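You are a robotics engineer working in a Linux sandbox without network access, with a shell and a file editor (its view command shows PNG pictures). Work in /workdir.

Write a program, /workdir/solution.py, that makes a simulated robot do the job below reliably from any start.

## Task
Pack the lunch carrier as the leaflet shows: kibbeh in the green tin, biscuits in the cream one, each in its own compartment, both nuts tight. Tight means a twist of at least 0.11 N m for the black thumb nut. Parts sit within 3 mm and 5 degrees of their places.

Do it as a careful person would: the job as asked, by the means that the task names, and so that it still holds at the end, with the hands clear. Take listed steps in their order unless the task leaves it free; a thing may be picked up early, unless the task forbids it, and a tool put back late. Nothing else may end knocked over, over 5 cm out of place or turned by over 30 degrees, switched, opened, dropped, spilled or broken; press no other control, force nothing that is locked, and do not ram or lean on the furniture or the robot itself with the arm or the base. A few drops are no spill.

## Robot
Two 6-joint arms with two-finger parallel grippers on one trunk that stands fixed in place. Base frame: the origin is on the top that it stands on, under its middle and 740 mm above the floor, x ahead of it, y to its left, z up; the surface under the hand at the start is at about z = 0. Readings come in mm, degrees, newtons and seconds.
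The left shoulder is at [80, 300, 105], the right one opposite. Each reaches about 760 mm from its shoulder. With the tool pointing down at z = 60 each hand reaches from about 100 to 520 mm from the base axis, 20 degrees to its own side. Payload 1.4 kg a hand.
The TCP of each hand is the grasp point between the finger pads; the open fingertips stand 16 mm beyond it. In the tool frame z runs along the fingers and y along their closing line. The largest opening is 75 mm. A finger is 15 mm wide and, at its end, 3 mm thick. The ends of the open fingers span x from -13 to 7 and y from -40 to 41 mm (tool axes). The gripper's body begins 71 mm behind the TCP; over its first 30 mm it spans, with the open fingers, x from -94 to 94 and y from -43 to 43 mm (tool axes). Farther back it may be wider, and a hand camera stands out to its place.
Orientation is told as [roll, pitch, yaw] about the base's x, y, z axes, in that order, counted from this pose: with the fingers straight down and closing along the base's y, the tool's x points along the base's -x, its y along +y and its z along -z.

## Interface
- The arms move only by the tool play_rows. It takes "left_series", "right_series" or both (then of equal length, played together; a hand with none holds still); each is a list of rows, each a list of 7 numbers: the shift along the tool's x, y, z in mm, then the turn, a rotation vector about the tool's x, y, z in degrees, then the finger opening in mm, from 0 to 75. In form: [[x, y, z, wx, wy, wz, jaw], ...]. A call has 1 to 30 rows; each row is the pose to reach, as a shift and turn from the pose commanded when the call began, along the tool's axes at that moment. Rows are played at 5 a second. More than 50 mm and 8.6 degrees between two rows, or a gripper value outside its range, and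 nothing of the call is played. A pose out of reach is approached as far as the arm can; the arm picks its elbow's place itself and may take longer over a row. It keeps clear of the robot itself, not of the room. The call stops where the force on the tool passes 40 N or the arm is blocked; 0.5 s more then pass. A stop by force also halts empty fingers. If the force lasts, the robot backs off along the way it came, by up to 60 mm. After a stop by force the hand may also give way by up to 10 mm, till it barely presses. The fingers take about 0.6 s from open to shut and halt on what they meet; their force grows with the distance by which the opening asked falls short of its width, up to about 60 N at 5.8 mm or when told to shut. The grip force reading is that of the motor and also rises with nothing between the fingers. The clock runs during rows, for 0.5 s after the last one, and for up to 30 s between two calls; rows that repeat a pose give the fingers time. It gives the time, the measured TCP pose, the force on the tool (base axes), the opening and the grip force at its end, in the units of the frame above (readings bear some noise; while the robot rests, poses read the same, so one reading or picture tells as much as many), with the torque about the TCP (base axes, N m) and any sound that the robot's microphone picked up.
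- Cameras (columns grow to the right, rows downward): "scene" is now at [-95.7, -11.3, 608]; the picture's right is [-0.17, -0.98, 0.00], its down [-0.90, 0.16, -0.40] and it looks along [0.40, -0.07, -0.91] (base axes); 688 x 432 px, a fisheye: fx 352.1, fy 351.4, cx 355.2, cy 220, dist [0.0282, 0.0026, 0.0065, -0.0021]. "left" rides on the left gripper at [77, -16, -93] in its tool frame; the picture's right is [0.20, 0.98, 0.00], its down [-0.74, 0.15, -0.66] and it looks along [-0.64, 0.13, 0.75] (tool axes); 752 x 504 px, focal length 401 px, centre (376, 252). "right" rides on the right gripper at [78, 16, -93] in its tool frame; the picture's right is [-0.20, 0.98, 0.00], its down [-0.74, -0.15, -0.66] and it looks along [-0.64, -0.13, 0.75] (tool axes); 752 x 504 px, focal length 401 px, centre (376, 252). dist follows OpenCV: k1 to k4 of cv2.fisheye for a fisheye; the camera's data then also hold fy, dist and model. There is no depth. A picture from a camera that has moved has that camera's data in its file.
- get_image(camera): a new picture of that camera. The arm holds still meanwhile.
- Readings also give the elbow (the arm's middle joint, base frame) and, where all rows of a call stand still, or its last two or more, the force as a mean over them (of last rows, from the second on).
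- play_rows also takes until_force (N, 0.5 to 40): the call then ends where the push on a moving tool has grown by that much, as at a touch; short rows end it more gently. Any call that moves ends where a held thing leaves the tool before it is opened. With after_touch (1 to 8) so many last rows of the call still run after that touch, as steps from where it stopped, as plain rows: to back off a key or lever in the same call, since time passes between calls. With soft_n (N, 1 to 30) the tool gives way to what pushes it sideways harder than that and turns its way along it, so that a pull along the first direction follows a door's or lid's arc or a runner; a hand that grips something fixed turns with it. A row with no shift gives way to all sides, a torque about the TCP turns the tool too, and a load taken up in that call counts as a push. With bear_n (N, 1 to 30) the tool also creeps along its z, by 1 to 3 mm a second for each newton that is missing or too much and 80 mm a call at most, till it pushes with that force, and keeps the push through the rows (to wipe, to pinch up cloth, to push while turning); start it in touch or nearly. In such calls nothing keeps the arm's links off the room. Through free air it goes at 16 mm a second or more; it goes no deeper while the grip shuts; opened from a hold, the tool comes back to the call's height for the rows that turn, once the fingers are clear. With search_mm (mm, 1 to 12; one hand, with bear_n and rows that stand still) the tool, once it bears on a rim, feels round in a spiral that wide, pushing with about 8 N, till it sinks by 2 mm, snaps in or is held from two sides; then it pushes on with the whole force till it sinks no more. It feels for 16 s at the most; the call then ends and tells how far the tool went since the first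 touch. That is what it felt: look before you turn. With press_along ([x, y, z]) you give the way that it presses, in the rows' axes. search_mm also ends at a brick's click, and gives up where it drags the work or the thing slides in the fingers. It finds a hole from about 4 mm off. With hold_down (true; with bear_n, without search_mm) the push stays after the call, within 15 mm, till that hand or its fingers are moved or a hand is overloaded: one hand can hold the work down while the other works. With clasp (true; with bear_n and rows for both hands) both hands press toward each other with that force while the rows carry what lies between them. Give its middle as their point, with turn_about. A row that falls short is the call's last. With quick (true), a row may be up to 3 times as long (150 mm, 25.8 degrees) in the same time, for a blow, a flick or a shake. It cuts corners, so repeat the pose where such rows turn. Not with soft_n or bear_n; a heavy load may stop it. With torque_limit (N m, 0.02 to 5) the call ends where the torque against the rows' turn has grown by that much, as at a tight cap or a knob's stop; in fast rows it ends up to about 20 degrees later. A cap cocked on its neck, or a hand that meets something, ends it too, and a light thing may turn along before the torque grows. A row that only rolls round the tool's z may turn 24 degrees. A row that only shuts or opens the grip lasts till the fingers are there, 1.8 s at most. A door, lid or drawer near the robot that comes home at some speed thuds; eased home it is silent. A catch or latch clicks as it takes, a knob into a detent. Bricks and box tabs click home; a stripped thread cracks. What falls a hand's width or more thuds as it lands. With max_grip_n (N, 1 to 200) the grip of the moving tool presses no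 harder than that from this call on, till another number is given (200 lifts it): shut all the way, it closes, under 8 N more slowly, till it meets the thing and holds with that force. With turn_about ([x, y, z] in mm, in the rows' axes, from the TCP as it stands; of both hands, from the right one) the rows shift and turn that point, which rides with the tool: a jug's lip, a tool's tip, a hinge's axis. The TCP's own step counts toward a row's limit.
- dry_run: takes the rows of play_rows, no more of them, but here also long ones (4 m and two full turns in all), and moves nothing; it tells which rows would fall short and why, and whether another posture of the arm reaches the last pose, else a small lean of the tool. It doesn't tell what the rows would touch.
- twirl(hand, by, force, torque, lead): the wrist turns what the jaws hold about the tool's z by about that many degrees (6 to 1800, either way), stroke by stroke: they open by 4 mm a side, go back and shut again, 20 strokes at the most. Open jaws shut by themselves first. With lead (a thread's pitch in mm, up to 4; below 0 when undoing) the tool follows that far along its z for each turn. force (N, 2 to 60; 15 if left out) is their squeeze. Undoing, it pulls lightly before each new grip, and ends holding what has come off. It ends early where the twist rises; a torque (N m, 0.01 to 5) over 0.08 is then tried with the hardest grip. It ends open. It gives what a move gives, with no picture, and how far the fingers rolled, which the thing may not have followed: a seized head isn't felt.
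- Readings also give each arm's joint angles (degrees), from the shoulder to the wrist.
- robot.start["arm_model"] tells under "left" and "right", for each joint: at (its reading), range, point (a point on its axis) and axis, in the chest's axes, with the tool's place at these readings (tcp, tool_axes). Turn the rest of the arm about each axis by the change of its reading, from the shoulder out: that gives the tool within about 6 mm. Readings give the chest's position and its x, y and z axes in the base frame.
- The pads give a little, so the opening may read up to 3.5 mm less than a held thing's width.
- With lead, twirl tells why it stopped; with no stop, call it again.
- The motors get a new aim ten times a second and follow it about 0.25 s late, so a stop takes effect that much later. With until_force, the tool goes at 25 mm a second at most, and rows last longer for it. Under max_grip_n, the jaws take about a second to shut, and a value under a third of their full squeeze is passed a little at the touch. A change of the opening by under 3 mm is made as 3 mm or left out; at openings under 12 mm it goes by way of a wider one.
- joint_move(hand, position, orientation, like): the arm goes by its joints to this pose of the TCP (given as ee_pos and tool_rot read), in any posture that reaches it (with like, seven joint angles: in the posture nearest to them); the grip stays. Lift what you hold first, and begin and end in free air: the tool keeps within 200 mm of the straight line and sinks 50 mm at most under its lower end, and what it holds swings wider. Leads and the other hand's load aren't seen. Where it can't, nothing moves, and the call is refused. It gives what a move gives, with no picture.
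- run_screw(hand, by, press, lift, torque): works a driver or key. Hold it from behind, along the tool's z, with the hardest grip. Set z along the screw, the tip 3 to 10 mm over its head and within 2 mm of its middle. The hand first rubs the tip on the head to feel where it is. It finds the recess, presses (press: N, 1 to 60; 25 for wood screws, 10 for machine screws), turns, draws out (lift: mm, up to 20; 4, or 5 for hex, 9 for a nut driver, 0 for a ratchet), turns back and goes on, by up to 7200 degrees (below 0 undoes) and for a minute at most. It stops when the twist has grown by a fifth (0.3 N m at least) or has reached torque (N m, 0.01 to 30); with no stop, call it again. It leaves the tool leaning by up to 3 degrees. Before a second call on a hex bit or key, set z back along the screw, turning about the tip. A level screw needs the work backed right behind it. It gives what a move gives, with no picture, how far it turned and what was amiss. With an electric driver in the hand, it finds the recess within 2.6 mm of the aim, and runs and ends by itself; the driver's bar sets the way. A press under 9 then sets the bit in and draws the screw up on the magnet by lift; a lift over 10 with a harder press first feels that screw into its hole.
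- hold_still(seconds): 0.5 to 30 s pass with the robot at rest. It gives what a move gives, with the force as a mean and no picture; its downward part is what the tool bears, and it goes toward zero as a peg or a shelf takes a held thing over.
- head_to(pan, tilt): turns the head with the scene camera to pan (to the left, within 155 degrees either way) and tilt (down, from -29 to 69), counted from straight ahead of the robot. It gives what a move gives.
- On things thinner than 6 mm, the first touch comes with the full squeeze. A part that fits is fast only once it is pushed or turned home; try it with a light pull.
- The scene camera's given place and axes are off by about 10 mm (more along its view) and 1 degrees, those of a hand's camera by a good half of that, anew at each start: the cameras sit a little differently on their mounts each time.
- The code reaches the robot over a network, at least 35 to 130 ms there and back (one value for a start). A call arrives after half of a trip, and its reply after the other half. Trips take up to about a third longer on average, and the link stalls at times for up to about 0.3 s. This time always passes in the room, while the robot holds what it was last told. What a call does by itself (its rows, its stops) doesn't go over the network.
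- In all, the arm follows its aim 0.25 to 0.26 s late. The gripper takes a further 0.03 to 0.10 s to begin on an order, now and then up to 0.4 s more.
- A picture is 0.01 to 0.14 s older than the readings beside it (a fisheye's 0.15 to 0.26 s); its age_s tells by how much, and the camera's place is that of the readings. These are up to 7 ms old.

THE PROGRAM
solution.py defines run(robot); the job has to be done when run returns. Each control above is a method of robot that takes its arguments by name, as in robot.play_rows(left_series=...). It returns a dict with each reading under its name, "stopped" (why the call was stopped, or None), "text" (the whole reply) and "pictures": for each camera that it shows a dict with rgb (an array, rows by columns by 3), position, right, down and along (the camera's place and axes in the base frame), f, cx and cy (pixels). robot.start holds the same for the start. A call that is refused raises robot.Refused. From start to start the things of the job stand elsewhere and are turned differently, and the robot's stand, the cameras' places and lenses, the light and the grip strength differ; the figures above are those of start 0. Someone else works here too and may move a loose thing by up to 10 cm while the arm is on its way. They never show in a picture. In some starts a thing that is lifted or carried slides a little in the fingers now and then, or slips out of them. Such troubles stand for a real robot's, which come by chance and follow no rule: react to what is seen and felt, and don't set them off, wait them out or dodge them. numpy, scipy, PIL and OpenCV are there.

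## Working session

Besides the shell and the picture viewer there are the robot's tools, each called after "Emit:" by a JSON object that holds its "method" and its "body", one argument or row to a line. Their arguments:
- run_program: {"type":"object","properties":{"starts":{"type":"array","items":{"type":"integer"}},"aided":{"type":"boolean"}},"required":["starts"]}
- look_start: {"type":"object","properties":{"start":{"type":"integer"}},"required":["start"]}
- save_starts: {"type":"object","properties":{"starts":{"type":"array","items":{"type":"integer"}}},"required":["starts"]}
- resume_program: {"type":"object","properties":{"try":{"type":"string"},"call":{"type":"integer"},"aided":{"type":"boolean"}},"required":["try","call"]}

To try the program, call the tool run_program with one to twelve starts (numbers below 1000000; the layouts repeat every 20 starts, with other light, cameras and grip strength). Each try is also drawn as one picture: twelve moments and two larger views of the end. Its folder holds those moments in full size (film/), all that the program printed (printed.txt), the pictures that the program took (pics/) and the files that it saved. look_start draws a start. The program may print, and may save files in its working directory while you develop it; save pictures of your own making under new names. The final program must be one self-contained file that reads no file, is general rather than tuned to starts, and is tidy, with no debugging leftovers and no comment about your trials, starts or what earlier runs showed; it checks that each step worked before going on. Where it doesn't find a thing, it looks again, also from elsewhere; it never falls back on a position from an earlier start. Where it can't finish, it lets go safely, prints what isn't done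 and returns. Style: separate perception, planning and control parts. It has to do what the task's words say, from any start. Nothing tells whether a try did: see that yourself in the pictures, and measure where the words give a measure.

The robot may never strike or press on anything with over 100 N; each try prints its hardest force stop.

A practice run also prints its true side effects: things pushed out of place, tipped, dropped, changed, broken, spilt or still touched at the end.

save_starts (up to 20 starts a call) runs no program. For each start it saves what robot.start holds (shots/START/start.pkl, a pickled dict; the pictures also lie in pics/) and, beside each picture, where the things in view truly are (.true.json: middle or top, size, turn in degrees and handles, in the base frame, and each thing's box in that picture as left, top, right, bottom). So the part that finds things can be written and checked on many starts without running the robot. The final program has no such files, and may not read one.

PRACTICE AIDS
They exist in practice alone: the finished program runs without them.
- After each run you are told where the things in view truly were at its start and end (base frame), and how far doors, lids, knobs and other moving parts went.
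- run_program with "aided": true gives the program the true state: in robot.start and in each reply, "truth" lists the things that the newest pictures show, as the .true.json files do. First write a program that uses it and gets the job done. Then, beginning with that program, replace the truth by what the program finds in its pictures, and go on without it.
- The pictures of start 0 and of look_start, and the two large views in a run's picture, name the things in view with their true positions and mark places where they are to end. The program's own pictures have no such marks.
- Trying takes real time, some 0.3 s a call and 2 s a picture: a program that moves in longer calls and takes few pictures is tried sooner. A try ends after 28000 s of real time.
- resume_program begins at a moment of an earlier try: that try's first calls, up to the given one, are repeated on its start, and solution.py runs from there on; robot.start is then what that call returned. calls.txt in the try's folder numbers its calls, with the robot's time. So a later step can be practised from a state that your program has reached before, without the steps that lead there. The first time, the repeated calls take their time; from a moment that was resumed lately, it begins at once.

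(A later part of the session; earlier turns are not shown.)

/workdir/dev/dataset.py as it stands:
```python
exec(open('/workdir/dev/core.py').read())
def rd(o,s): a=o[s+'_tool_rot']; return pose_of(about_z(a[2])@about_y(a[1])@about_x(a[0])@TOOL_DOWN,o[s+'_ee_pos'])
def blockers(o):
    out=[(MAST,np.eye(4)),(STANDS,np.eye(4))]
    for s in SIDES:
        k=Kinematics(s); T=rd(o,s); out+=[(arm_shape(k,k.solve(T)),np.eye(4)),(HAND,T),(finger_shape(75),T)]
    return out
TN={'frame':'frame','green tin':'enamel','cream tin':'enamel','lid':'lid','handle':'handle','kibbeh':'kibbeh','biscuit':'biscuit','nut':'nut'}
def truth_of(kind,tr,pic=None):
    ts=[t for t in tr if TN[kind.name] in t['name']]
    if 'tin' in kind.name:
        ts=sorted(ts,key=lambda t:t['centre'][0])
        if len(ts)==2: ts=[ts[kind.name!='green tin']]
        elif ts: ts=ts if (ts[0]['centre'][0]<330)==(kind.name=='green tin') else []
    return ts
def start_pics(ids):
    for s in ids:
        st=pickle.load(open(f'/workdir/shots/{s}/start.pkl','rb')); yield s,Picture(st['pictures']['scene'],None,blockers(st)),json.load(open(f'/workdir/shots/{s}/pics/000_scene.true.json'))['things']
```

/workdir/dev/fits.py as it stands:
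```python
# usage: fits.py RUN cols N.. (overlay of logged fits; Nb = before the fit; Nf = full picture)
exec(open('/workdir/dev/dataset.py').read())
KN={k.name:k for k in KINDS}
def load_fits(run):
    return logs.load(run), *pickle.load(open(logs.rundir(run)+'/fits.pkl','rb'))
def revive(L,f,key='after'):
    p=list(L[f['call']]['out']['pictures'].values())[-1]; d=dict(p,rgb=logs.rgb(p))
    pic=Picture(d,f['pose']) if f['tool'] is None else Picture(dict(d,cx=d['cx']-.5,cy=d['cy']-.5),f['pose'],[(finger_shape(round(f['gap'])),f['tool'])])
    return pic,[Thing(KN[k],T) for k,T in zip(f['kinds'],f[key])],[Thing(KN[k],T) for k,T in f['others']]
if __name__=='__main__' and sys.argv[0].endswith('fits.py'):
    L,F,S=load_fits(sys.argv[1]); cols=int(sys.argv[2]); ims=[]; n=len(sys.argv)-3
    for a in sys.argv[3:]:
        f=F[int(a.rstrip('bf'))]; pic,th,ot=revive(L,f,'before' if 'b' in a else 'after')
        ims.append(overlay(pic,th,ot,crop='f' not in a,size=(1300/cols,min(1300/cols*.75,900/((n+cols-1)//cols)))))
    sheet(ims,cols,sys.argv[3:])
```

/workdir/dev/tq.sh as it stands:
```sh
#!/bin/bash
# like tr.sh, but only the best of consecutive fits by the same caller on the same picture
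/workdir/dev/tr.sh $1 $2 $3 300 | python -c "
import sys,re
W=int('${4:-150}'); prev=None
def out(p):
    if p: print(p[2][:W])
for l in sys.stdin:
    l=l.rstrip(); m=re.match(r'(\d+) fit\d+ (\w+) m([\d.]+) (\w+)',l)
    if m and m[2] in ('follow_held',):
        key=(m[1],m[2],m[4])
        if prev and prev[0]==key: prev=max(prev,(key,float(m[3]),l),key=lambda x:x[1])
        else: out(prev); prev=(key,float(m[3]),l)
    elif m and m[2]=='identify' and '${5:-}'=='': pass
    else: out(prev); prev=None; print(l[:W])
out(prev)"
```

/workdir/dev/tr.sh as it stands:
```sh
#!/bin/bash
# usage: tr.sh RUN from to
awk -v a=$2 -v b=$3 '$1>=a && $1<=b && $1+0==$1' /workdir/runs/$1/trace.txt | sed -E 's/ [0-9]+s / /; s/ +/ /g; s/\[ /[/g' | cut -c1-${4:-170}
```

```bash
cd /workdir; n=$(grep "advance handle" runs/037_start58/trace.txt | head -1 | cut -d' ' -f1); dev/tq.sh 037_start58 $n $((n+330)) 150 | head -120
```

```text
991 fit496 measure m0.73 frame err[0.3 1.5 -0.3] y0.5 t0.5/0 lid err[0.8 2.5 -0.7] t0.4/0
991 accept True [0.8 1.4 -0.4 0. -0.1 -0.4]
991 advance handle
991 choose left lean44 cost5.6 at[312.8 -234.9 33.2]
997 fit497 examine m0.59 handle err[2.9 -0.5 2.6] y0.9 t0.5/0
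997 fit498 examine m0.65 handle err[2.3 2.5 6.7] y1.2 t3.3/0
997 fit499 examine m0.71 handle err[1.9 4.1 7.5] y0.9 t2.1/0
997 fit500 examine m0.65 handle err[2.4 2.8 6.3] y1.4 t4.9/0
997 fit501 examine m0.64 handle err[3.2 -4.7 2.2] y-0.3 t4.0/0
997 choose left lean46 cost5.3 at[320.9 -228.9 42.5]
1000 fit507 examine m0.78 handle err[3.7 3.3 8. ] y0.7 t2.0/0
1009 descend left 1.1 err[-0.5 -0.4 1.1 -0.2 -0.1 0. ]
1010 grip jaw0 gap15.0 f51.2
1013 fit508 follow_held m0.66 handle err[2.5 2.3 8.5] y1.1 t1.5/2
1013 seat [0. 0. 92.] heading-3
1016 fit516 follow_held m0.74 handle err[0.4 2.3 1.7] y0.1 t0.8/1
1016 fit524 measure m0.78 frame err[3.1 3.1 0.2] y0.2 t0.4/0 lid err[2.4 2.8 0.8] t0.1/0
1019 fit525 follow_held m0.79 handle err[-0.4 2. 1.7] y-0.1 t1.2/0
1019 fit526 measure m0.88 frame err[2.6 2. 0.3] y0.0 t0.5/0 lid err[1.7 1.6 1. ] t0.1/0
1021 descend left 0.3 err[-0.1 0.1 0.3 -0.2 0.1 -0.3]
1023 fit527 follow_held m0.76 handle err[0.1 1.3 1.3] y-0.3 t0.2/1
1023 fit535 measure m0.90 frame err[2.3 1.9 0.5] y-0.0 t0.5/0 lid err[1.3 1.7 1.2] t0.1/0
1032 descend left 0.7 err[-0.2 -0. 0.7 0. 0.2 -0. ]
1034 fit538 follow_held m0.73 handle err[0.3 2.5 2.1] y-0.1 t0.6/1
1034 fit544 measure m0.90 frame err[2.8 2.5 0.3] y-0.0 t0.4/0 lid err[1.9 2.3 1.1] t0.1/0
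1040 descend left 5.6 err[0.2 0.6 5.6 -0.1 -0.3 -0. ]
1040 insert False [-1.2 -0.8 12.9]
1043 fit545 follow_held m0.76 handle err[0.2 2.8 2. ] y-0.2 t0.6/1
1043 fit546 measure m0.90 frame err[3.3 3.2 0.3] y0.2 t0.4/0 lid err[2.5 3. 1.2] t0.3/0
1045 descend left -0.9 err[-0. -0.3 -0.9 -0.2 -0.1 -0.1]
1047 fit547 follow_held m0.74 handle err[0.4 3.2 2. ] y0.1 t0.2/1
1047 fit555 measure m0.88 frame err[3.2 3.3 0.4] y0.2 t0.4/0 lid err[2.1 3.2 1.3] t0.1/0
1052 descend left 8.8 err[-0. 0.1 8.8 -0. -0.3 -0.1]
1056 rub False err[3.7 -1.8 9.3 -0.6 -1.4 0.2]
1056 insert False [0.6 -0.5 27.8]
1059 fit557 follow_held m0.74 handle err[0.3 2. 1.8] y0.5 t3.2/3
1059 fit564 measure m0.89 frame err[2.7 1.9 0.2] y0.1 t0.5/0 lid err[1.6 1.6 1.1] t0.1/0
1063 descend left 0.4 err[0.1 -0.1 0.4 0.1 -0.1 0.2]
1065 fit565 follow_held m0.74 handle err[-0.5 1.9 1.4] y0.1 t0.5/1
1065 fit573 measure m0.88 frame err[2.8 1.9 0.3] y0.1 t0.5/0 lid err[1.5 1.6 1.2] t0.1/0
1072 descend left 8.5 err[2.3 -0.8 8.5 -0.3 -0.8 -0.2]
1076 rub False err[3.5 -1.8 8.9 -0.7 -1.6 0.1]
1076 insert False [-0.1 -0.2 29.3]
1079 fit575 follow_held m0.74 handle err[0.4 2.3 1.2] y0.5 t3.5/3
1079 fit582 measure m0.89 frame err[2.9 2.1 0.2] y0.1 t0.4/0 lid err[1.6 1.9 1.2] t0.2/0
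1081 descend left -1.4 err[-0.8 -0.2 -1.4 0.1 0.4 0.3]
1083 fit583 follow_held m0.73 handle err[-0. 2.2 1.5] y0.1 t0.5/1
1083 fit591 measure m0.87 frame err[2.7 1.7 0.2] y-0.0 t0.5/0 lid err[1.3 1.5 1.1] t0.1/0
1091 descend left 0.2 err[-0.7 -0.1 0.2 0.1 0. -0.1]
1093 fit592 follow_held m0.71 handle err[-0.6 1.5 2. ] y-0.3 t0.6/1
1093 fit600 measure m0.91 frame err[2.6 1.9 0.6] y-0.3 t0.5/0 lid err[1.4 1.3 1.5] t0.1/0
1098 descend left 6.1 err[0.4 0.2 6.1 -0.2 -0.7 -0.1]
1098 insert False [-1.9 -0.4 11.6]
1101 fit601 follow_held m0.75 handle err[0.6 2.9 1.7] y-0.1 t1.7/2
1101 fit609 measure m0.89 frame err[3.3 3.5 0.5] y-0.1 t0.4/0 lid err[2.1 3.1 1.3] t0.2/0
1101 TROUBLE seat Trouble('the handle has slid in the fingers')
1101 recover Trouble('the handle has slid in the fingers')
1103 fit610 follow_held m0.74 handle err[0.7 2.8 1.8] y-0.1 t1.7/2
1103 advance handle
1103 seat [0. 0. 92.] heading-7
1106 fit618 follow_held m0.72 handle err[-0.1 3.1 1.5] y0.2 t0.4/1
1106 fit626 measure m0.84 frame err[3. 3.6 0.2] y-0.2 t0.2/0 lid err[2.3 3. 0.8] t0.1/0
1109 fit629 follow_held m0.74 handle err[-0.1 2.9 1.3] y0.3 t0.4/1
1109 fit635 measure m0.84 frame err[3.3 2.8 0.6] y-0.1 t0.2/0 lid err[2.2 2.3 1.2] t0.1/0
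1111 descend left 0.6 err[-0.7 -0.1 0.6 0. -0.3 -0. ]
1113 fit638 follow_held m0.74 handle err[-0.2 2.4 1.8] y0.7 t0.1/1
1113 fit644 measure m0.88 frame err[3.2 2.7 0.4] y-0.2 t0.2/0 lid err[1.9 2.2 1. ] t0.2/0
1120 descend left 8.4 err[1.3 -0.2 8.4 -0.2 -0.8 0. ]
1124 rub False err[3.5 -2.2 9.2 -0.6 -1.3 -0. ]
1124 insert False [-0.6 -0.5 29.6]
1127 fit645 follow_held m0.75 handle err[0. 1.4 2. ] y0.0 t3.1/3
1127 fit653 measure m0.85 frame err[3.2 1.8 0.8] y-0.3 t0.3/0 lid err[1.8 1.3 1.4] t0.2/0
1131 descend left 0.6 err[0.2 -0.6 0.6 -0. -0. 0. ]
1133 fit654 follow_held m0.72 handle err[-0.2 2.2 1.2] y0.9 t0.3/1
1133 fit662 measure m0.86 frame err[3.6 2.1 0.6] y-0.3 t0.3/0 lid err[1.9 1.7 1.2] t0.2/0
1140 descend left 8.1 err[1. -0.5 8.1 -0.3 -0.6 0.2]
1144 rub False err[2.7 -1.8 8.7 -0.5 -1.4 0.2]
1144 insert False [0. -0.8 29.8]
1147 fit663 follow_held m0.69 handle err[0.5 2.9 2.3] y1.3 t2.4/3
1147 fit671 measure m0.88 frame err[3.6 2. 0.6] y-0.3 t0.3/0 lid err[1.7 1.7 1.2] t0.2/0
1149 descend left -0.6 err[-0.7 0. -0.6 -0.2 0.4 0.4]
1151 fit672 follow_held m0.77 handle err[-0.1 3.2 1.5] y0.8 t1.9/2
1151 fit673 measure m0.89 frame err[3.9 2.7 0.6] y-0.1 t0.4/0 lid err[2.2 2.4 1.2] t0.2/0
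1154 descend left 1.3 err[-0. -0.2 1.3 0.2 -0. -0.1]
1156 fit676 follow_held m0.77 handle err[-0.2 1.9 2. ] y0.7 t0.5/1
1156 fit677 measure m0.85 frame err[3.6 1.4 0.5] y-0.3 t0.3/0 lid err[1.7 1.1 1.2] t0.1/0
1163 descend left 9.4 err[2.1 -0.3 9.4 -0.3 -0.6 -0. ]
1167 rub False err[3.5 -1.2 9.1 -0.7 -1.2 0.1]
1167 insert False [0.6 1.6 30.7]
1170 fit679 follow_held m0.70 handle err[-0.5 2.3 1.5] y0.0 t2.2/2
1170 fit686 measure m0.85 frame err[4. 1.7 0.5] y-0.3 t0.4/0 lid err[1.9 1.5 1.2] t0.2/0
1173 descend left -0.0 err[-0.8 0.1 -0. 0.2 0.3 0.1]
1175 fit690 follow_held m0.75 handle err[0.6 3.2 2. ] y1.0 t4.6/4
1175 fit695 measure m0.86 frame err[4.5 3. 0.6] y-0.3 t0.6/0 lid err[2.4 3. 1.3] t0.4/0
1178 descend left 0.5 err[0.2 0.5 0.5 -0. 0.1 0. ]
1180 fit696 follow_held m0.73 handle err[-0.8 2.8 1.9] y0.8 t0.6/1
1180 fit704 measure m0.86 frame err[4.4 2.3 0.5] y-0.3 t0.5/0 lid err[1.9 2.2 1.2] t0.2/0
1186 descend left 9.0 err[1.6 -0.3 9. -0.2 -0.5 -0.2]
1190 rub False err[3.4 -2.2 8.9 -0.6 -1.1 0.1]
1190 insert False [-0.3 1.2 29.6]
1193 fit705 follow_held m0.77 handle err[-0.1 2.4 1.3] y0.8 t1.8/3
1193 fit706 measure m0.89 frame err[4.5 2. 0.4] y-0.3 t0.5/0 lid err[1.7 2. 1.1] t0.2/0
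1195 descend left -0.6 err[-0.1 0.5 -0.6 0.2 0.3 0.1]
1197 fit708 follow_held m0.80 handle err[-0.9 2.1 0.8] y1.0 t2.9/1
1197 fit709 measure m0.87 frame err[4.4 1.4 0.4] y-0.4 t0.5/0 lid err[1.5 1.3 1. ] t0.1/0
1197 TROUBLE seat Trouble('the handle has slid in the fingers')
1197 recover Trouble('the handle has slid in the fingers')
1200 fit712 follow_held m0.75 handle err[-0.2 2.1 2.3] y0.7 t0.5/1
1200 advance handle
1200 set_down
1203 fit718 follow_held m0.75 handle err[-0.1 1.9 -0.1] y0.0 t0.9/1
1212 descend left -0.2 err[0.7 0.6 -0.2 -0.1 -0.1 -0. ]
1215 advance handle
1215 choose left lean13 cost2.8 at[408.9 298.6 37. ]
1218 fit726 examine m0.79 handle err[-0.6 0.4 0.1] y0.2 t0.4/0
1218 choose left lean12 cost2.5 at[407.4 297.4 35.1]
1221 fit727 examine m0.75 handle err[-0.9 0.7 0.8] y0.1 t0.3/0
1221 fit728 examine m0.69 handle err[-0.7 0.4 -0. ] y0.0 t1.5/0
1221 fit729 examine m0.72 handle err[-0.6 0.1 -0. ] y0.1 t0.1/0
1221 fit730 examine m0.68 handle err[-0.7 0.3 0.2] y0.2 t3.7/0Exception ignored on flushing sys.stdout:
BrokenPipeError: [Errno 32] Broken pipe
```

```bash
cd /workdir; for d in runs/037_*; do echo -n "${d: -2}: "; awk '/advance handle/{h=1} /advance nut/{if(h==1){h=2; printf " || "}} /approach fasten/{exit} h&&/ insert /{printf "%s ", ($4=="True"?"OK":"no")} h&&/ rub /{printf "(rub %s)", $4} h&&/ choose /{printf "<%s%s>", substr($4,1,1), substr($5,5)} h&&/TROUBLE/{printf "T "} h&&/set_down/{printf "S "} h&&/ accept /{printf "[%s] ", $4}' $d/trace.txt | cut -c1-420; echo; done; grep -v "fit[0-9]* " runs/037_start56/trace.txt | awk '$1>=1183 && $1<=1260' | cut -c1-170 | head -30;  grep -v "fit[0-9]* " runs/037_start58/trace.txt | awk '$1>=1222' | cut -c1-140 | grep -v "descend\|rub False" | head -50
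```

```text
41: <l44><l44>no OK [True]  || <l15>T <r15><r15>(rub True)OK [True] <r15><r15>(rub True)OK [True] 

43: <r24><r24>OK [True]  || <r15><r15>(rub True)OK [True] <r15><r30>(rub True)OK [True] 

44: <l34><l34>(rub False)no (rub False)no (rub False)no (rub False)no (rub False)no (rub False)no (rub False)no (rub False)no (rub True)no (rub False)no T no (rub False)no T S <l12><l12>(rub False)no T OK [True]  || <l15><l15>(rub False)no OK [True] <l15><l15>OK [True] 

45: <r24><r24>(rub True)no no (rub False)no T OK [True]  || <r15><r15>(rub False)no OK [True] <l35><l35>OK [True] 

47: <r24><r24>no OK [True]  || <r15><r15>OK [True] <cble('neither>T <cble('neither>T <cble('neither>T <cble('neither>T <cble('neither>T <cble('neither>T <cble('neither>T <cble('neither>T 

50: <l44><l44>OK [True]  || <r25><r25>(rub False)no OK [True] <l30><l38>T <r38><r38>S <l30><l38>S <l14><l25>OK [True] 

51: 
52: <l44><l44>(rub True)OK [True]  || <l15><l15>OK [True] <r25><r25>OK [True] 

56: <r12><r12>no no T (rub True)no (rub False)no (rub False)no T S <l26><l24>T 

57: <r24><r24>(rub False)no (rub False)no (rub False)no T (rub False)no (rub False)no T S <l24><l24>(rub False)no (rub False)no (rub False)no T T S <r51><r54>T <l44><l40>(rub False)no (rub False)no (rub False)no (rub False)no (rub False)no T (rub True)no (rub True)OK [True]  || <r15><r15>OK [True] <l15><l15>T <l15><l15>T <l15><l15>T <l15><l25>T <l15><l15>T <l15><l15>T <l25><l15>T <l25><l25>T 

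58: <l44><l46>no (rub False)no (rub False)no no T (rub False)no (rub False)no (rub False)no (rub False)no T S <l13><l12>(rub False)no (rub False)no (rub True)no T (rub False)no (rub False)no T S <l23><l15>no (rub False)no (rub False)no T OK T [False] <cble('neither>T 

59: <r24><r24>(rub False)no (rub True)no OK [True]  || <l15><l15>T <r15><r15>(rub False)no (rub False)no OK [True] <l0>T <r25><r25>OK [True] 

1183 1597s rub False err[ 4.8  4.7  7.9  1.1 -1.1 -0.3]
1183 1597s insert False [ 0.1 -0.1 28. ]
1190 1611s descend left -0.3 err[-0.4  0.2 -0.3  0.3  0.  -0.1]
1196 1624s descend left -0.6 err[ 0.  -0.7 -0.6 -0.   0.1 -0.1]
1204 1638s descend left 8.4 err[ 1.1  1.3  8.4  0.7 -0.3  0.1]
1208 1657s rub False err[ 5.4  5.8  7.6  1.6 -1.2  0.1]
1208 1657s insert False [ 1.4 -0.5 28.5]
1216 1664s descend left -0.4 err[-0.2 -0.7 -0.4  0.2 -0.2 -0. ]
1218 1665s TROUBLE seat Trouble('the handle has slid in the fingers')
1218 1665s recover Trouble('the handle has slid in the fingers')
1221 1676s advance handle
1221 1676s set_down 
1233 1691s descend left 0.6 err[ 0.1 -0.1  0.6  0.2 -0.  -0. ]
1236 1694s advance handle
1236 1694s choose left lean26 cost3.1 at[371.3 -20.6  32.2]
1240 1706s choose left lean24 cost2.6 at[365.  -24.5  23.9]
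1253 1718s descend left -0.0 err[-0.4 -0.7 -0.  -0.1 -0.1 -0.1]
1254 1719s grip jaw0 gap14.8 f60.3
1257 1721s seat [ 0.  0. 92.] heading-1
1258 1725s !! {'stopped': 'stopped in row 8 (left hand): the held thing left the tool; the commanded pose is now the measured one', 'heard': 'thud'}
1258 1725s TROUBLE seat Halt('stopped in row 8 (left hand): the held thing left the tool; the commanded pose is now the measured one')
1258 1725s recover Halt('stopped in row 8 (left hand): the held thing left the tool; the commanded pose is now the measured one')
1232 1619s grip jaw0 gap14.8 f51.5
1235 1622s seat [ 0.  0. 92.] heading0
1267 1667s insert False [-0.2  0.4 28. ]
1287 1700s insert False [-0.5  0.6 29.7]
1324 1740s rub True err[-0.1  1.5  0.6  0.6 -0.4 -0.2]
1326 1741s insert False [-1.6  5.8 13.2]
1329 1745s TROUBLE seat Trouble('the handle has slid in the fingers')
1329 1745s recover Trouble('the handle has slid in the fingers')
1331 1747s advance handle
1331 1747s seat [ 0.  0. 92.] heading2
1351 1789s insert False [-0.6 -0.8 29.3]
1373 1824s insert False [ 0.1  0.1 28.3]
1376 1827s TROUBLE seat Trouble('the handle has slid in the fingers')
1376 1827s recover Trouble('the handle has slid in the fingers')
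1379 1830s advance handle
1379 1830s set_down 
1392 1848s advance handle
1392 1848s choose left lean23 cost6.3 at[233.4  29.9  39.5]
1395 1850s choose left lean15 cost6.4 at[237.   33.4  37.7]
1408 1862s grip jaw0 gap14.6 f51.9
1411 1864s seat [ 0.  0. 92.] heading0
1449 1898s insert False [-2.   0.2 12.9]
1466 1928s insert False [-0.2  0.4 28.4]
1483 1959s insert False [-1.4 -0.1 28.5]
1510 1987s TROUBLE seat Trouble('the handle has slid in the fingers')
1510 1987s recover Trouble('the handle has slid in the fingers')
1513 1995s advance handle
1513 1995s seat [ 0.  0. 92.] heading-1
1562 2071s insert True [ 0.2  0.3 11.6]
1566 2075s TROUBLE seat Trouble('the handle does not sit as it should')
1566 2075s recover Trouble('the handle does not sit as it should')
1569 2080s search_carrier handle
1572 2085s accept False [ 2.2 15.5  0.2  0.8  0.2  0.1]
1572 2085s take_stock nut err[ 4.2 19.1  6.7] t0.0/3; nut err[-4.3  1.1 -5.4] t0.2/0; handle err[0.6 1.3 0.8] y0.0 t0.5/0; frame err[0.7 0.7
1572 2085s advance handle
1572 2085s TROUBLE choose Trouble('neither arm can get hold of the handle')
1572 2085s recover Trouble('neither arm can get hold of the handle')
1574 2119s take_stock nut err[ 4.2 19.1  6.7] t0.0/3; nut err[-4.3  1.1 -5.4] t0.2/0; frame err[-1.3  2.   0. ] y-0.3 t0.0/0; green tin err[
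1574 2119s advance handle
1574 2119s search handle
1677 2767s search_carrier handle
1681 2796s ERROR search Failure('a handle is nowhere to be seen')
1681 2796s give_up 
1682 2831s END real 6107s cpu 1184s
```

```bash
cd /workdir; python dev/relerr.py 037 handle 2>&1 | sed 's/np.float64//' | cut -c1-150; sed -n '/^def handle_shape/,/^$/p;/HANDLE *=/,+2p' src/b_models.py; grep -n "POST_\|LID_TOP" src/b_models.py | head
```

```text
41 ('handle', 40.0, (60.0)) 7 rel [ 0.   2.   1.  -0.2] sd [0.3 0.3 0.2 0.2] held [-0.8  0.1  1.5] frame [-0.7 -1.8  0.4]
43 ('handle', 20.0, (50.0)) 4 rel [-0.3  0.7  1.1 -0.1] sd [0.3 0.3 0.4 0.2] held [3.5 0.9 1.7] frame [3.9 0.2 0.7]
44 ('handle', 30.0, (50.0)) 29 rel [-2.7  0.8  1.3 -2.4] sd [1.1 0.4 0.9 1. ] held [-2.3  1.4  2.1] frame [0.1 0.5 0.7]
44 ('handle', 40.0, (50.0)) 1 rel [-1.8  1.2 -0.1 -2.8] sd [0. 0. 0. 0.] held [-2.3  2.2  0.6] frame [-0.6  1.   0.6]
44 ('handle', 40.0, (60.0)) 5 rel [-2.5  0.7  0.  -2.3] sd [0.6 0.4 0.4 1.3] held [-2.7  2.3  0.6] frame [0.2 0.9 0.8]
44 ('handle', 10.0, (40.0)) 5 rel [-2.5  1.7  1.1  0.8] sd [0.4 1.1 0.5 0.9] held [-1.8  1.9  1.7] frame [0.7 0.6 0.6]
44 ('handle', 20.0, (40.0)) 5 rel [-2.   0.7  0.1  0.1] sd [2.1 1.1 0.4 1.1] held [-1.9  1.6  1. ] frame [0.3 0.8 0.8]
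45 ('handle', 20.0, (40.0)) 15 rel [-1.2 -0.6  0.6 -0.3] sd [1.1 0.8 0.5 0.9] held [ 0.7 -6.4  1.6] frame [ 2.1 -5.6  1. ]
45 ('handle', 30.0, (40.0)) 3 rel [-0.5 -0.3  0.5 -0.3] sd [0.4 0.1 0.2 0.4] held [ 1.5 -5.7  2.1] frame [ 2.2 -5.3  1.7]
47 ('handle', 20.0, (50.0)) 4 rel [-1.6 -1.4  1.5  0.1] sd [0.3 0.3 0.1 0.2] held [-1.7  1.1  0.7] frame [-0.1  2.6 -0.9]
47 ('handle', 30.0, (50.0)) 3 rel [-1.2 -0.9  0.9  0. ] sd [0.1 0.4 0.  0.2] held [-1.7  1.   0.3] frame [-0.4  1.7 -0.6]
50 ('handle', 40.0, (60.0)) 4 rel [-0.8  0.5  0.6 -0.1] sd [0.2 0.2 0.1 0.3] held [1.3 0.9 1.8] frame [2.1 0.2 1.3]
52 ('handle', 40.0, (60.0)) 4 rel [-2.1 -0.2  0.6  0.3] sd [0.1 0.2 0.6 0.4] held [-0.3  1.5  1.5] frame [2.  1.8 0.8]
56 ('handle', 10.0, (40.0)) 5 rel [-2.  -0.9  1.1 -0.7] sd [0.6 0.2 0.7 0.3] held [-1.6 -1.   0.7] frame [ 0.4 -0.3 -0.2]
56 ('handle', 20.0, (40.0)) 8 rel [-2.5 -0.7  1.1 -1. ] sd [0.6 2.  1.7 1.6] held [-1.1 -1.8  1.3] frame [ 1.  -1.   0.1]
56 ('handle', 20.0, (50.0)) 7 rel [-2.1 -0.9  0.4  0.4] sd [0.5 1.3 0.4 1.2] held [-1.5 -1.1  0.5] frame [ 1.  -0.8  0. ]
57 ('handle', 20.0, (50.0)) 18 rel [-2.3  0.4  0.7 -3.6] sd [4.  1.2 2.6 1.1] held [-1.2 -0.   1.9] frame [ 0.3 -1.2  1.2]
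57 ('handle', 20.0, (40.0)) 1 rel [-1.1 -0.8  1.4 -5.1] sd [0. 0. 0. 0.] held [0.5 1.  2.8] frame [1.7 1.8 1.5]
57 ('handle', 30.0, (50.0)) 12 rel [-1.4 -0.   1.6 -3.5] sd [1.4 0.9 2.5 2.1] held [0.  0.8 2.7] frame [1.5 1.3 1.2]
57 ('handle', 30.0, (60.0)) 1 rel [-4.7  1.5  0.2 -0. ] sd [0. 0. 0. 0.] held [-2.7  0.3  0.4] frame [ 2.  -1.2  0.2]
57 ('handle', 40.0, (60.0)) 19 rel [-5.   0.8  1.3  0. ] sd [1.  0.4 0.6 0.5] held [-3.3  0.1  1.4] frame [ 1.9 -0.6  0.1]
58 ('handle', 40.0, (60.0)) 8 rel [-2.5 -0.6  1.5 -0.1] sd [0.3 0.4 0.3 0.3] held [-0.1  2.3  1.8] frame [2.3 2.8 0.3]
58 ('handle', 50.0, (60.0)) 1 rel [-3.2 -0.6  1.1 -0. ] sd [0. 0. 0. 0.] held [-0.9  1.8  1.4] frame [2.4 2.4 0.3]
58 ('handle', 50.0, (70.0)) 16 rel [-3.4 -0.6  1.3  0.9] sd [0.8 0.4 0.4 0.5] held [-0.6  2.3  1.8] frame [3.1 2.8 0.5]
58 ('handle', 10.0, (40.0)) 19 rel [-1.9 -0.5  1.3 -0.2] sd [1.1 1.7 0.8 0.6] held [-0.5  1.9  2.4] frame [1.4 2.6 1.1]
58 ('handle', 20.0, (40.0)) 17 rel [-2.3 -5.1  0.4 -0.5] sd [1.3 1.2 0.9 0.7] held [-0.8 -2.5  1.9] frame [1.7 2.6 1.4]
58 ('handle', 20.0, (50.0)) 5 rel [-2.9 -3.3  1.8 -0. ] sd [1.3 0.3 0.5 0.4] held [-1.7 -0.5  2.9] frame [1.7 3.1 1.2]
58 ('handle', 30.0, (50.0)) 1 rel [-5.8 -4.1  2.  -0.7] sd [0. 0. 0. 0.] held [-3.9 -1.8  3.4] frame [1.9 2.3 1.4]
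58 ('handle', 10.0, (30.0)) 1 rel [-3.4 -5.5  0.2  0.2] sd [0. 0. 0. 0.] held [-1.2 -2.9  1.4] frame [2.2 2.6 1.2]
59 ('handle', 20.0, (50.0)) 9 rel [-1.7  0.2  1.2 -0.1] sd [0.3 0.5 0.4 0.4] held [-1.7 -2.9  0.8] frame [-0.  -3.2 -0.1]
59 ('handle', 20.0, (40.0)) 1 rel [-1.5 -0.1  1.   0. ] sd [0. 0. 0. 0.] held [-1.1 -2.4  0.7] frame [ 0.4 -2.4 -0.3]
59 ('handle', 30.0, (50.0)) 1 rel [-1.4  0.6  1.6 -0.2] sd [0. 0. 0. 0.] held [-0.8 -2.   1.3] frame [ 0.6 -2.6 -0.3]
def handle_shape():
    grip = turned([(radius, end * half) for radius, half in ((6.5, 23), (7.55, 22.55), (8, 21.5)) for end in ENDS])
    solids = [apply(pose_of(about_y(90), (0, 0, 45.6)), grip)]
    leg = np.array([(41.8, 0, 5), (34.7, 0, 36.5), (33.3, 0, 40.3), (30.8, 0, 43.3), (27.4, 0, 45.1), (22, 0, 45.6)])
    for end in ENDS:
        solids += [Solid(cylinder(11, 0, 6, end * POST_X), cylinder(4.1, 0, 6, end * POST_X)),
                   box((end * 36.2, end * 73), (-9.4, 9.4), (0, 6)), *wire(leg * [end, 1, 1], 2.75)]
    return Shape(*solids)

HANDLE = Kind("handle", 1, handle_shape(), (-0.05, 0.35, 0.4), (0.4, 0.2, 0.3), box((-16, -8, 0, 8, 16), (-2, 2), [46]), (7, 30), (0, 180))
KIBBEH = Kind("kibbeh", 4, kibbeh_shape(), (-0.85, 0.4, 0.05), (0.35, 0.13, 0.2), disc_points((4, 10), 13, 5, 21), (13, 28), tilts=(0, 57, 90), contrast=(-0.5, 3, 0))
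BISCUIT = Kind("biscuit", 4, biscuit_shape(), (0.6, -0.11, 0.05), (0.55, 0.15, 0.3), disc_points((4, 8), 13), (14, 26), contrast=(1.5, -7.5, 5))
152:POST_X, POST_TOP, LID_TOP, NUT_SEAT, THREAD_START = 78.0, 112.0, 92.0, 97.7, 103.9
159:                 *[turned([(3, 8), (3, POST_TOP - 0.8), (2.2, POST_TOP)], end * POST_X) for end in ENDS])
165:                 *[Solid(cylinder(9, 22, 34, end * POST_X), cylinder(4, 22, 34, end * POST_X)) for end in ENDS],
178:        solids += [Solid(cylinder(11, 0, 6, end * POST_X), cylinder(4.1, 0, 6, end * POST_X)),
```

```bash
cd /workdir
for s in 44 57; do n=$(grep "advance handle" runs/037_start$s/trace.txt | head -1 | cut -d' ' -f1); dev/tq.sh 037_start$s $n $((n+50)) 150 2>/dev/null | grep -v examine | head -18; done; cat dev/both.py
```

```text
1059 fit507 measure m0.78 frame err[0.6 0.9 -0.3] y2.7 t0.4/0 lid err[2.4 1.9 0.1] t0.8/1
1059 accept True [-1.1 0.7 1.4 0.3 0.4 0.5]
1059 advance handle
1059 choose left lean34 cost4.2 at[263.5 -182.9 37.7]
1065 choose left lean34 cost3.7 at[266.2 -182.2 40. ]
1077 descend left -0.7 err[0.5 -0.6 -0.7 0.3 0.2 0. ]
1078 grip jaw0 gap15.0 f50.3
1081 fit516 follow_held m0.77 handle err[2.1 2.9 6.3] y0.2 t1.4/1
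1081 seat [0. 0. 92.] heading1
1084 fit519 follow_held m0.73 handle err[-0.4 2.3 -0. ] y0.4 t0.4/1
1084 fit525 measure m0.76 frame err[-0.1 1.2 -0.2] y2.8 t0.4/0 lid err[1.8 0. -0.9] t0.4/1
1087 fit528 follow_held m0.72 handle err[-0.5 2.1 1.1] y-0.4 t0.6/1
1087 fit534 measure m0.83 frame err[-0.7 1. 0.6] y2.7 t0.6/0 lid err[1.1 -0.4 0. ] t0.6/1
1089 descend left 0.7 err[0.3 0.3 0.7 0. -0.1 0. ]
1091 fit535 follow_held m0.70 handle err[-1. 2.9 0.7] y-0.3 t0.6/1
1091 fit543 measure m0.83 frame err[-0.7 1.3 0.4] y2.7 t0.6/0 lid err[1. 0. -0.1] t0.6/1
1098 descend left 8.0 err[0.7 -0.2 8. -0.5 -0.1 0.1]
1102 rub False err[3.1 -4. 8.8 -1.2 -0.8 -0.2]
1096 fit547 measure m0.58 frame err[0.1 0.5 -0.4] y7.2 t0.5/0 lid err[-0.3 2.2 0.6] t0.8/0
1096 accept True [-0.2 0.3 1.1 0.6 1.2 -1.1]
1096 advance handle
1096 choose right lean24 cost3.7 at[263.2 -180.8 35.1]
1100 choose right lean24 cost3.3 at[263.8 -182. 32.6]
1113 descend left 0.9 err[0.9 0.6 0.9 -0.3 -0.2 0.1]
1114 grip jaw0 gap14.8 f58.2
1117 fit551 follow_held m0.80 handle err[-1.5 -0.9 -1.5] y0.1 t1.2/1
1117 seat [0. 0. 92.] heading1
1120 fit553 follow_held m0.73 handle err[1. 0.1 2.6] y0.3 t0.2/1
1120 fit560 measure m0.78 frame err[-0.4 1.6 1.6] y5.4 t1.3/0 lid err[0.4 2.3 1.4] t0.9/0
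1123 fit561 follow_held m0.83 handle err[-1. -0. 2.9] y-0.8 t0.1/1
1123 fit562 measure m0.82 frame err[-1.4 1.6 1.3] y5.2 t1.2/0 lid err[-1.1 2.4 1.2] t0.7/0
1126 descend left -3.7 err[0.2 -0.3 -3.7 -0.2 -0.2 0.1]
1128 fit563 follow_held m0.81 handle err[-1.3 0.2 3.6] y-0.8 t0.8/1
1128 fit564 measure m0.90 frame err[-1.4 1.8 1.7] y5.1 t1.1/0 lid err[-1.2 2.6 1.6] t0.7/0
1132 descend left 9.1 err[-0.5 -0.1 9.1 0.1 -0.1 0. ]
1136 rub False err[1. 3.6 9.5 1. -0. 0.1]
# usage: both.py cols RUN:N.. (overlay of a measure fit together with the held thing)
import sys; ARGS=sys.argv[1:]; sys.argv=['x']
exec(open('/workdir/dev/fits.py').read())
cols=int(ARGS[0]); ims=[]
for a in ARGS[1:]:
    run,n=a.split(':'); L,F,S=load_fits(run); pic,th,ot=revive(L,F[int(n)])
    ims.append(overlay(pic,th+ot,[],crop=False,size=(1400/cols,1400/cols*.67)))
sheet(ims,cols,ARGS[1:])
```

```bash
cd /workdir && ls && wc -l src/*.py && cat mk.sh
```

```text
dev
exp
mk.sh
mkexp.sh
pics
runs
shots
solution.py
src
start0
   191 src/a_geometry.py
   299 src/b_models.py
   232 src/c_vision.py
   427 src/d_survey.py
   160 src/e_calibration.py
   386 src/f_planning.py
   199 src/g_control.py
   546 src/h_job.py
  2440 total
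#!/bin/bash
# usage: mk.sh [exp/file.py]  -> solution.py with the development tail;  mk.sh final -> without
if [ "$1" = final ]; then cat src/*.py > solution.py; else cat src/*.py dev/tail.py $1 > solution.py; fi
python -c "import ast;ast.parse(open('solution.py').read())"; python -m pyflakes solution.py 2>/dev/null | head
```

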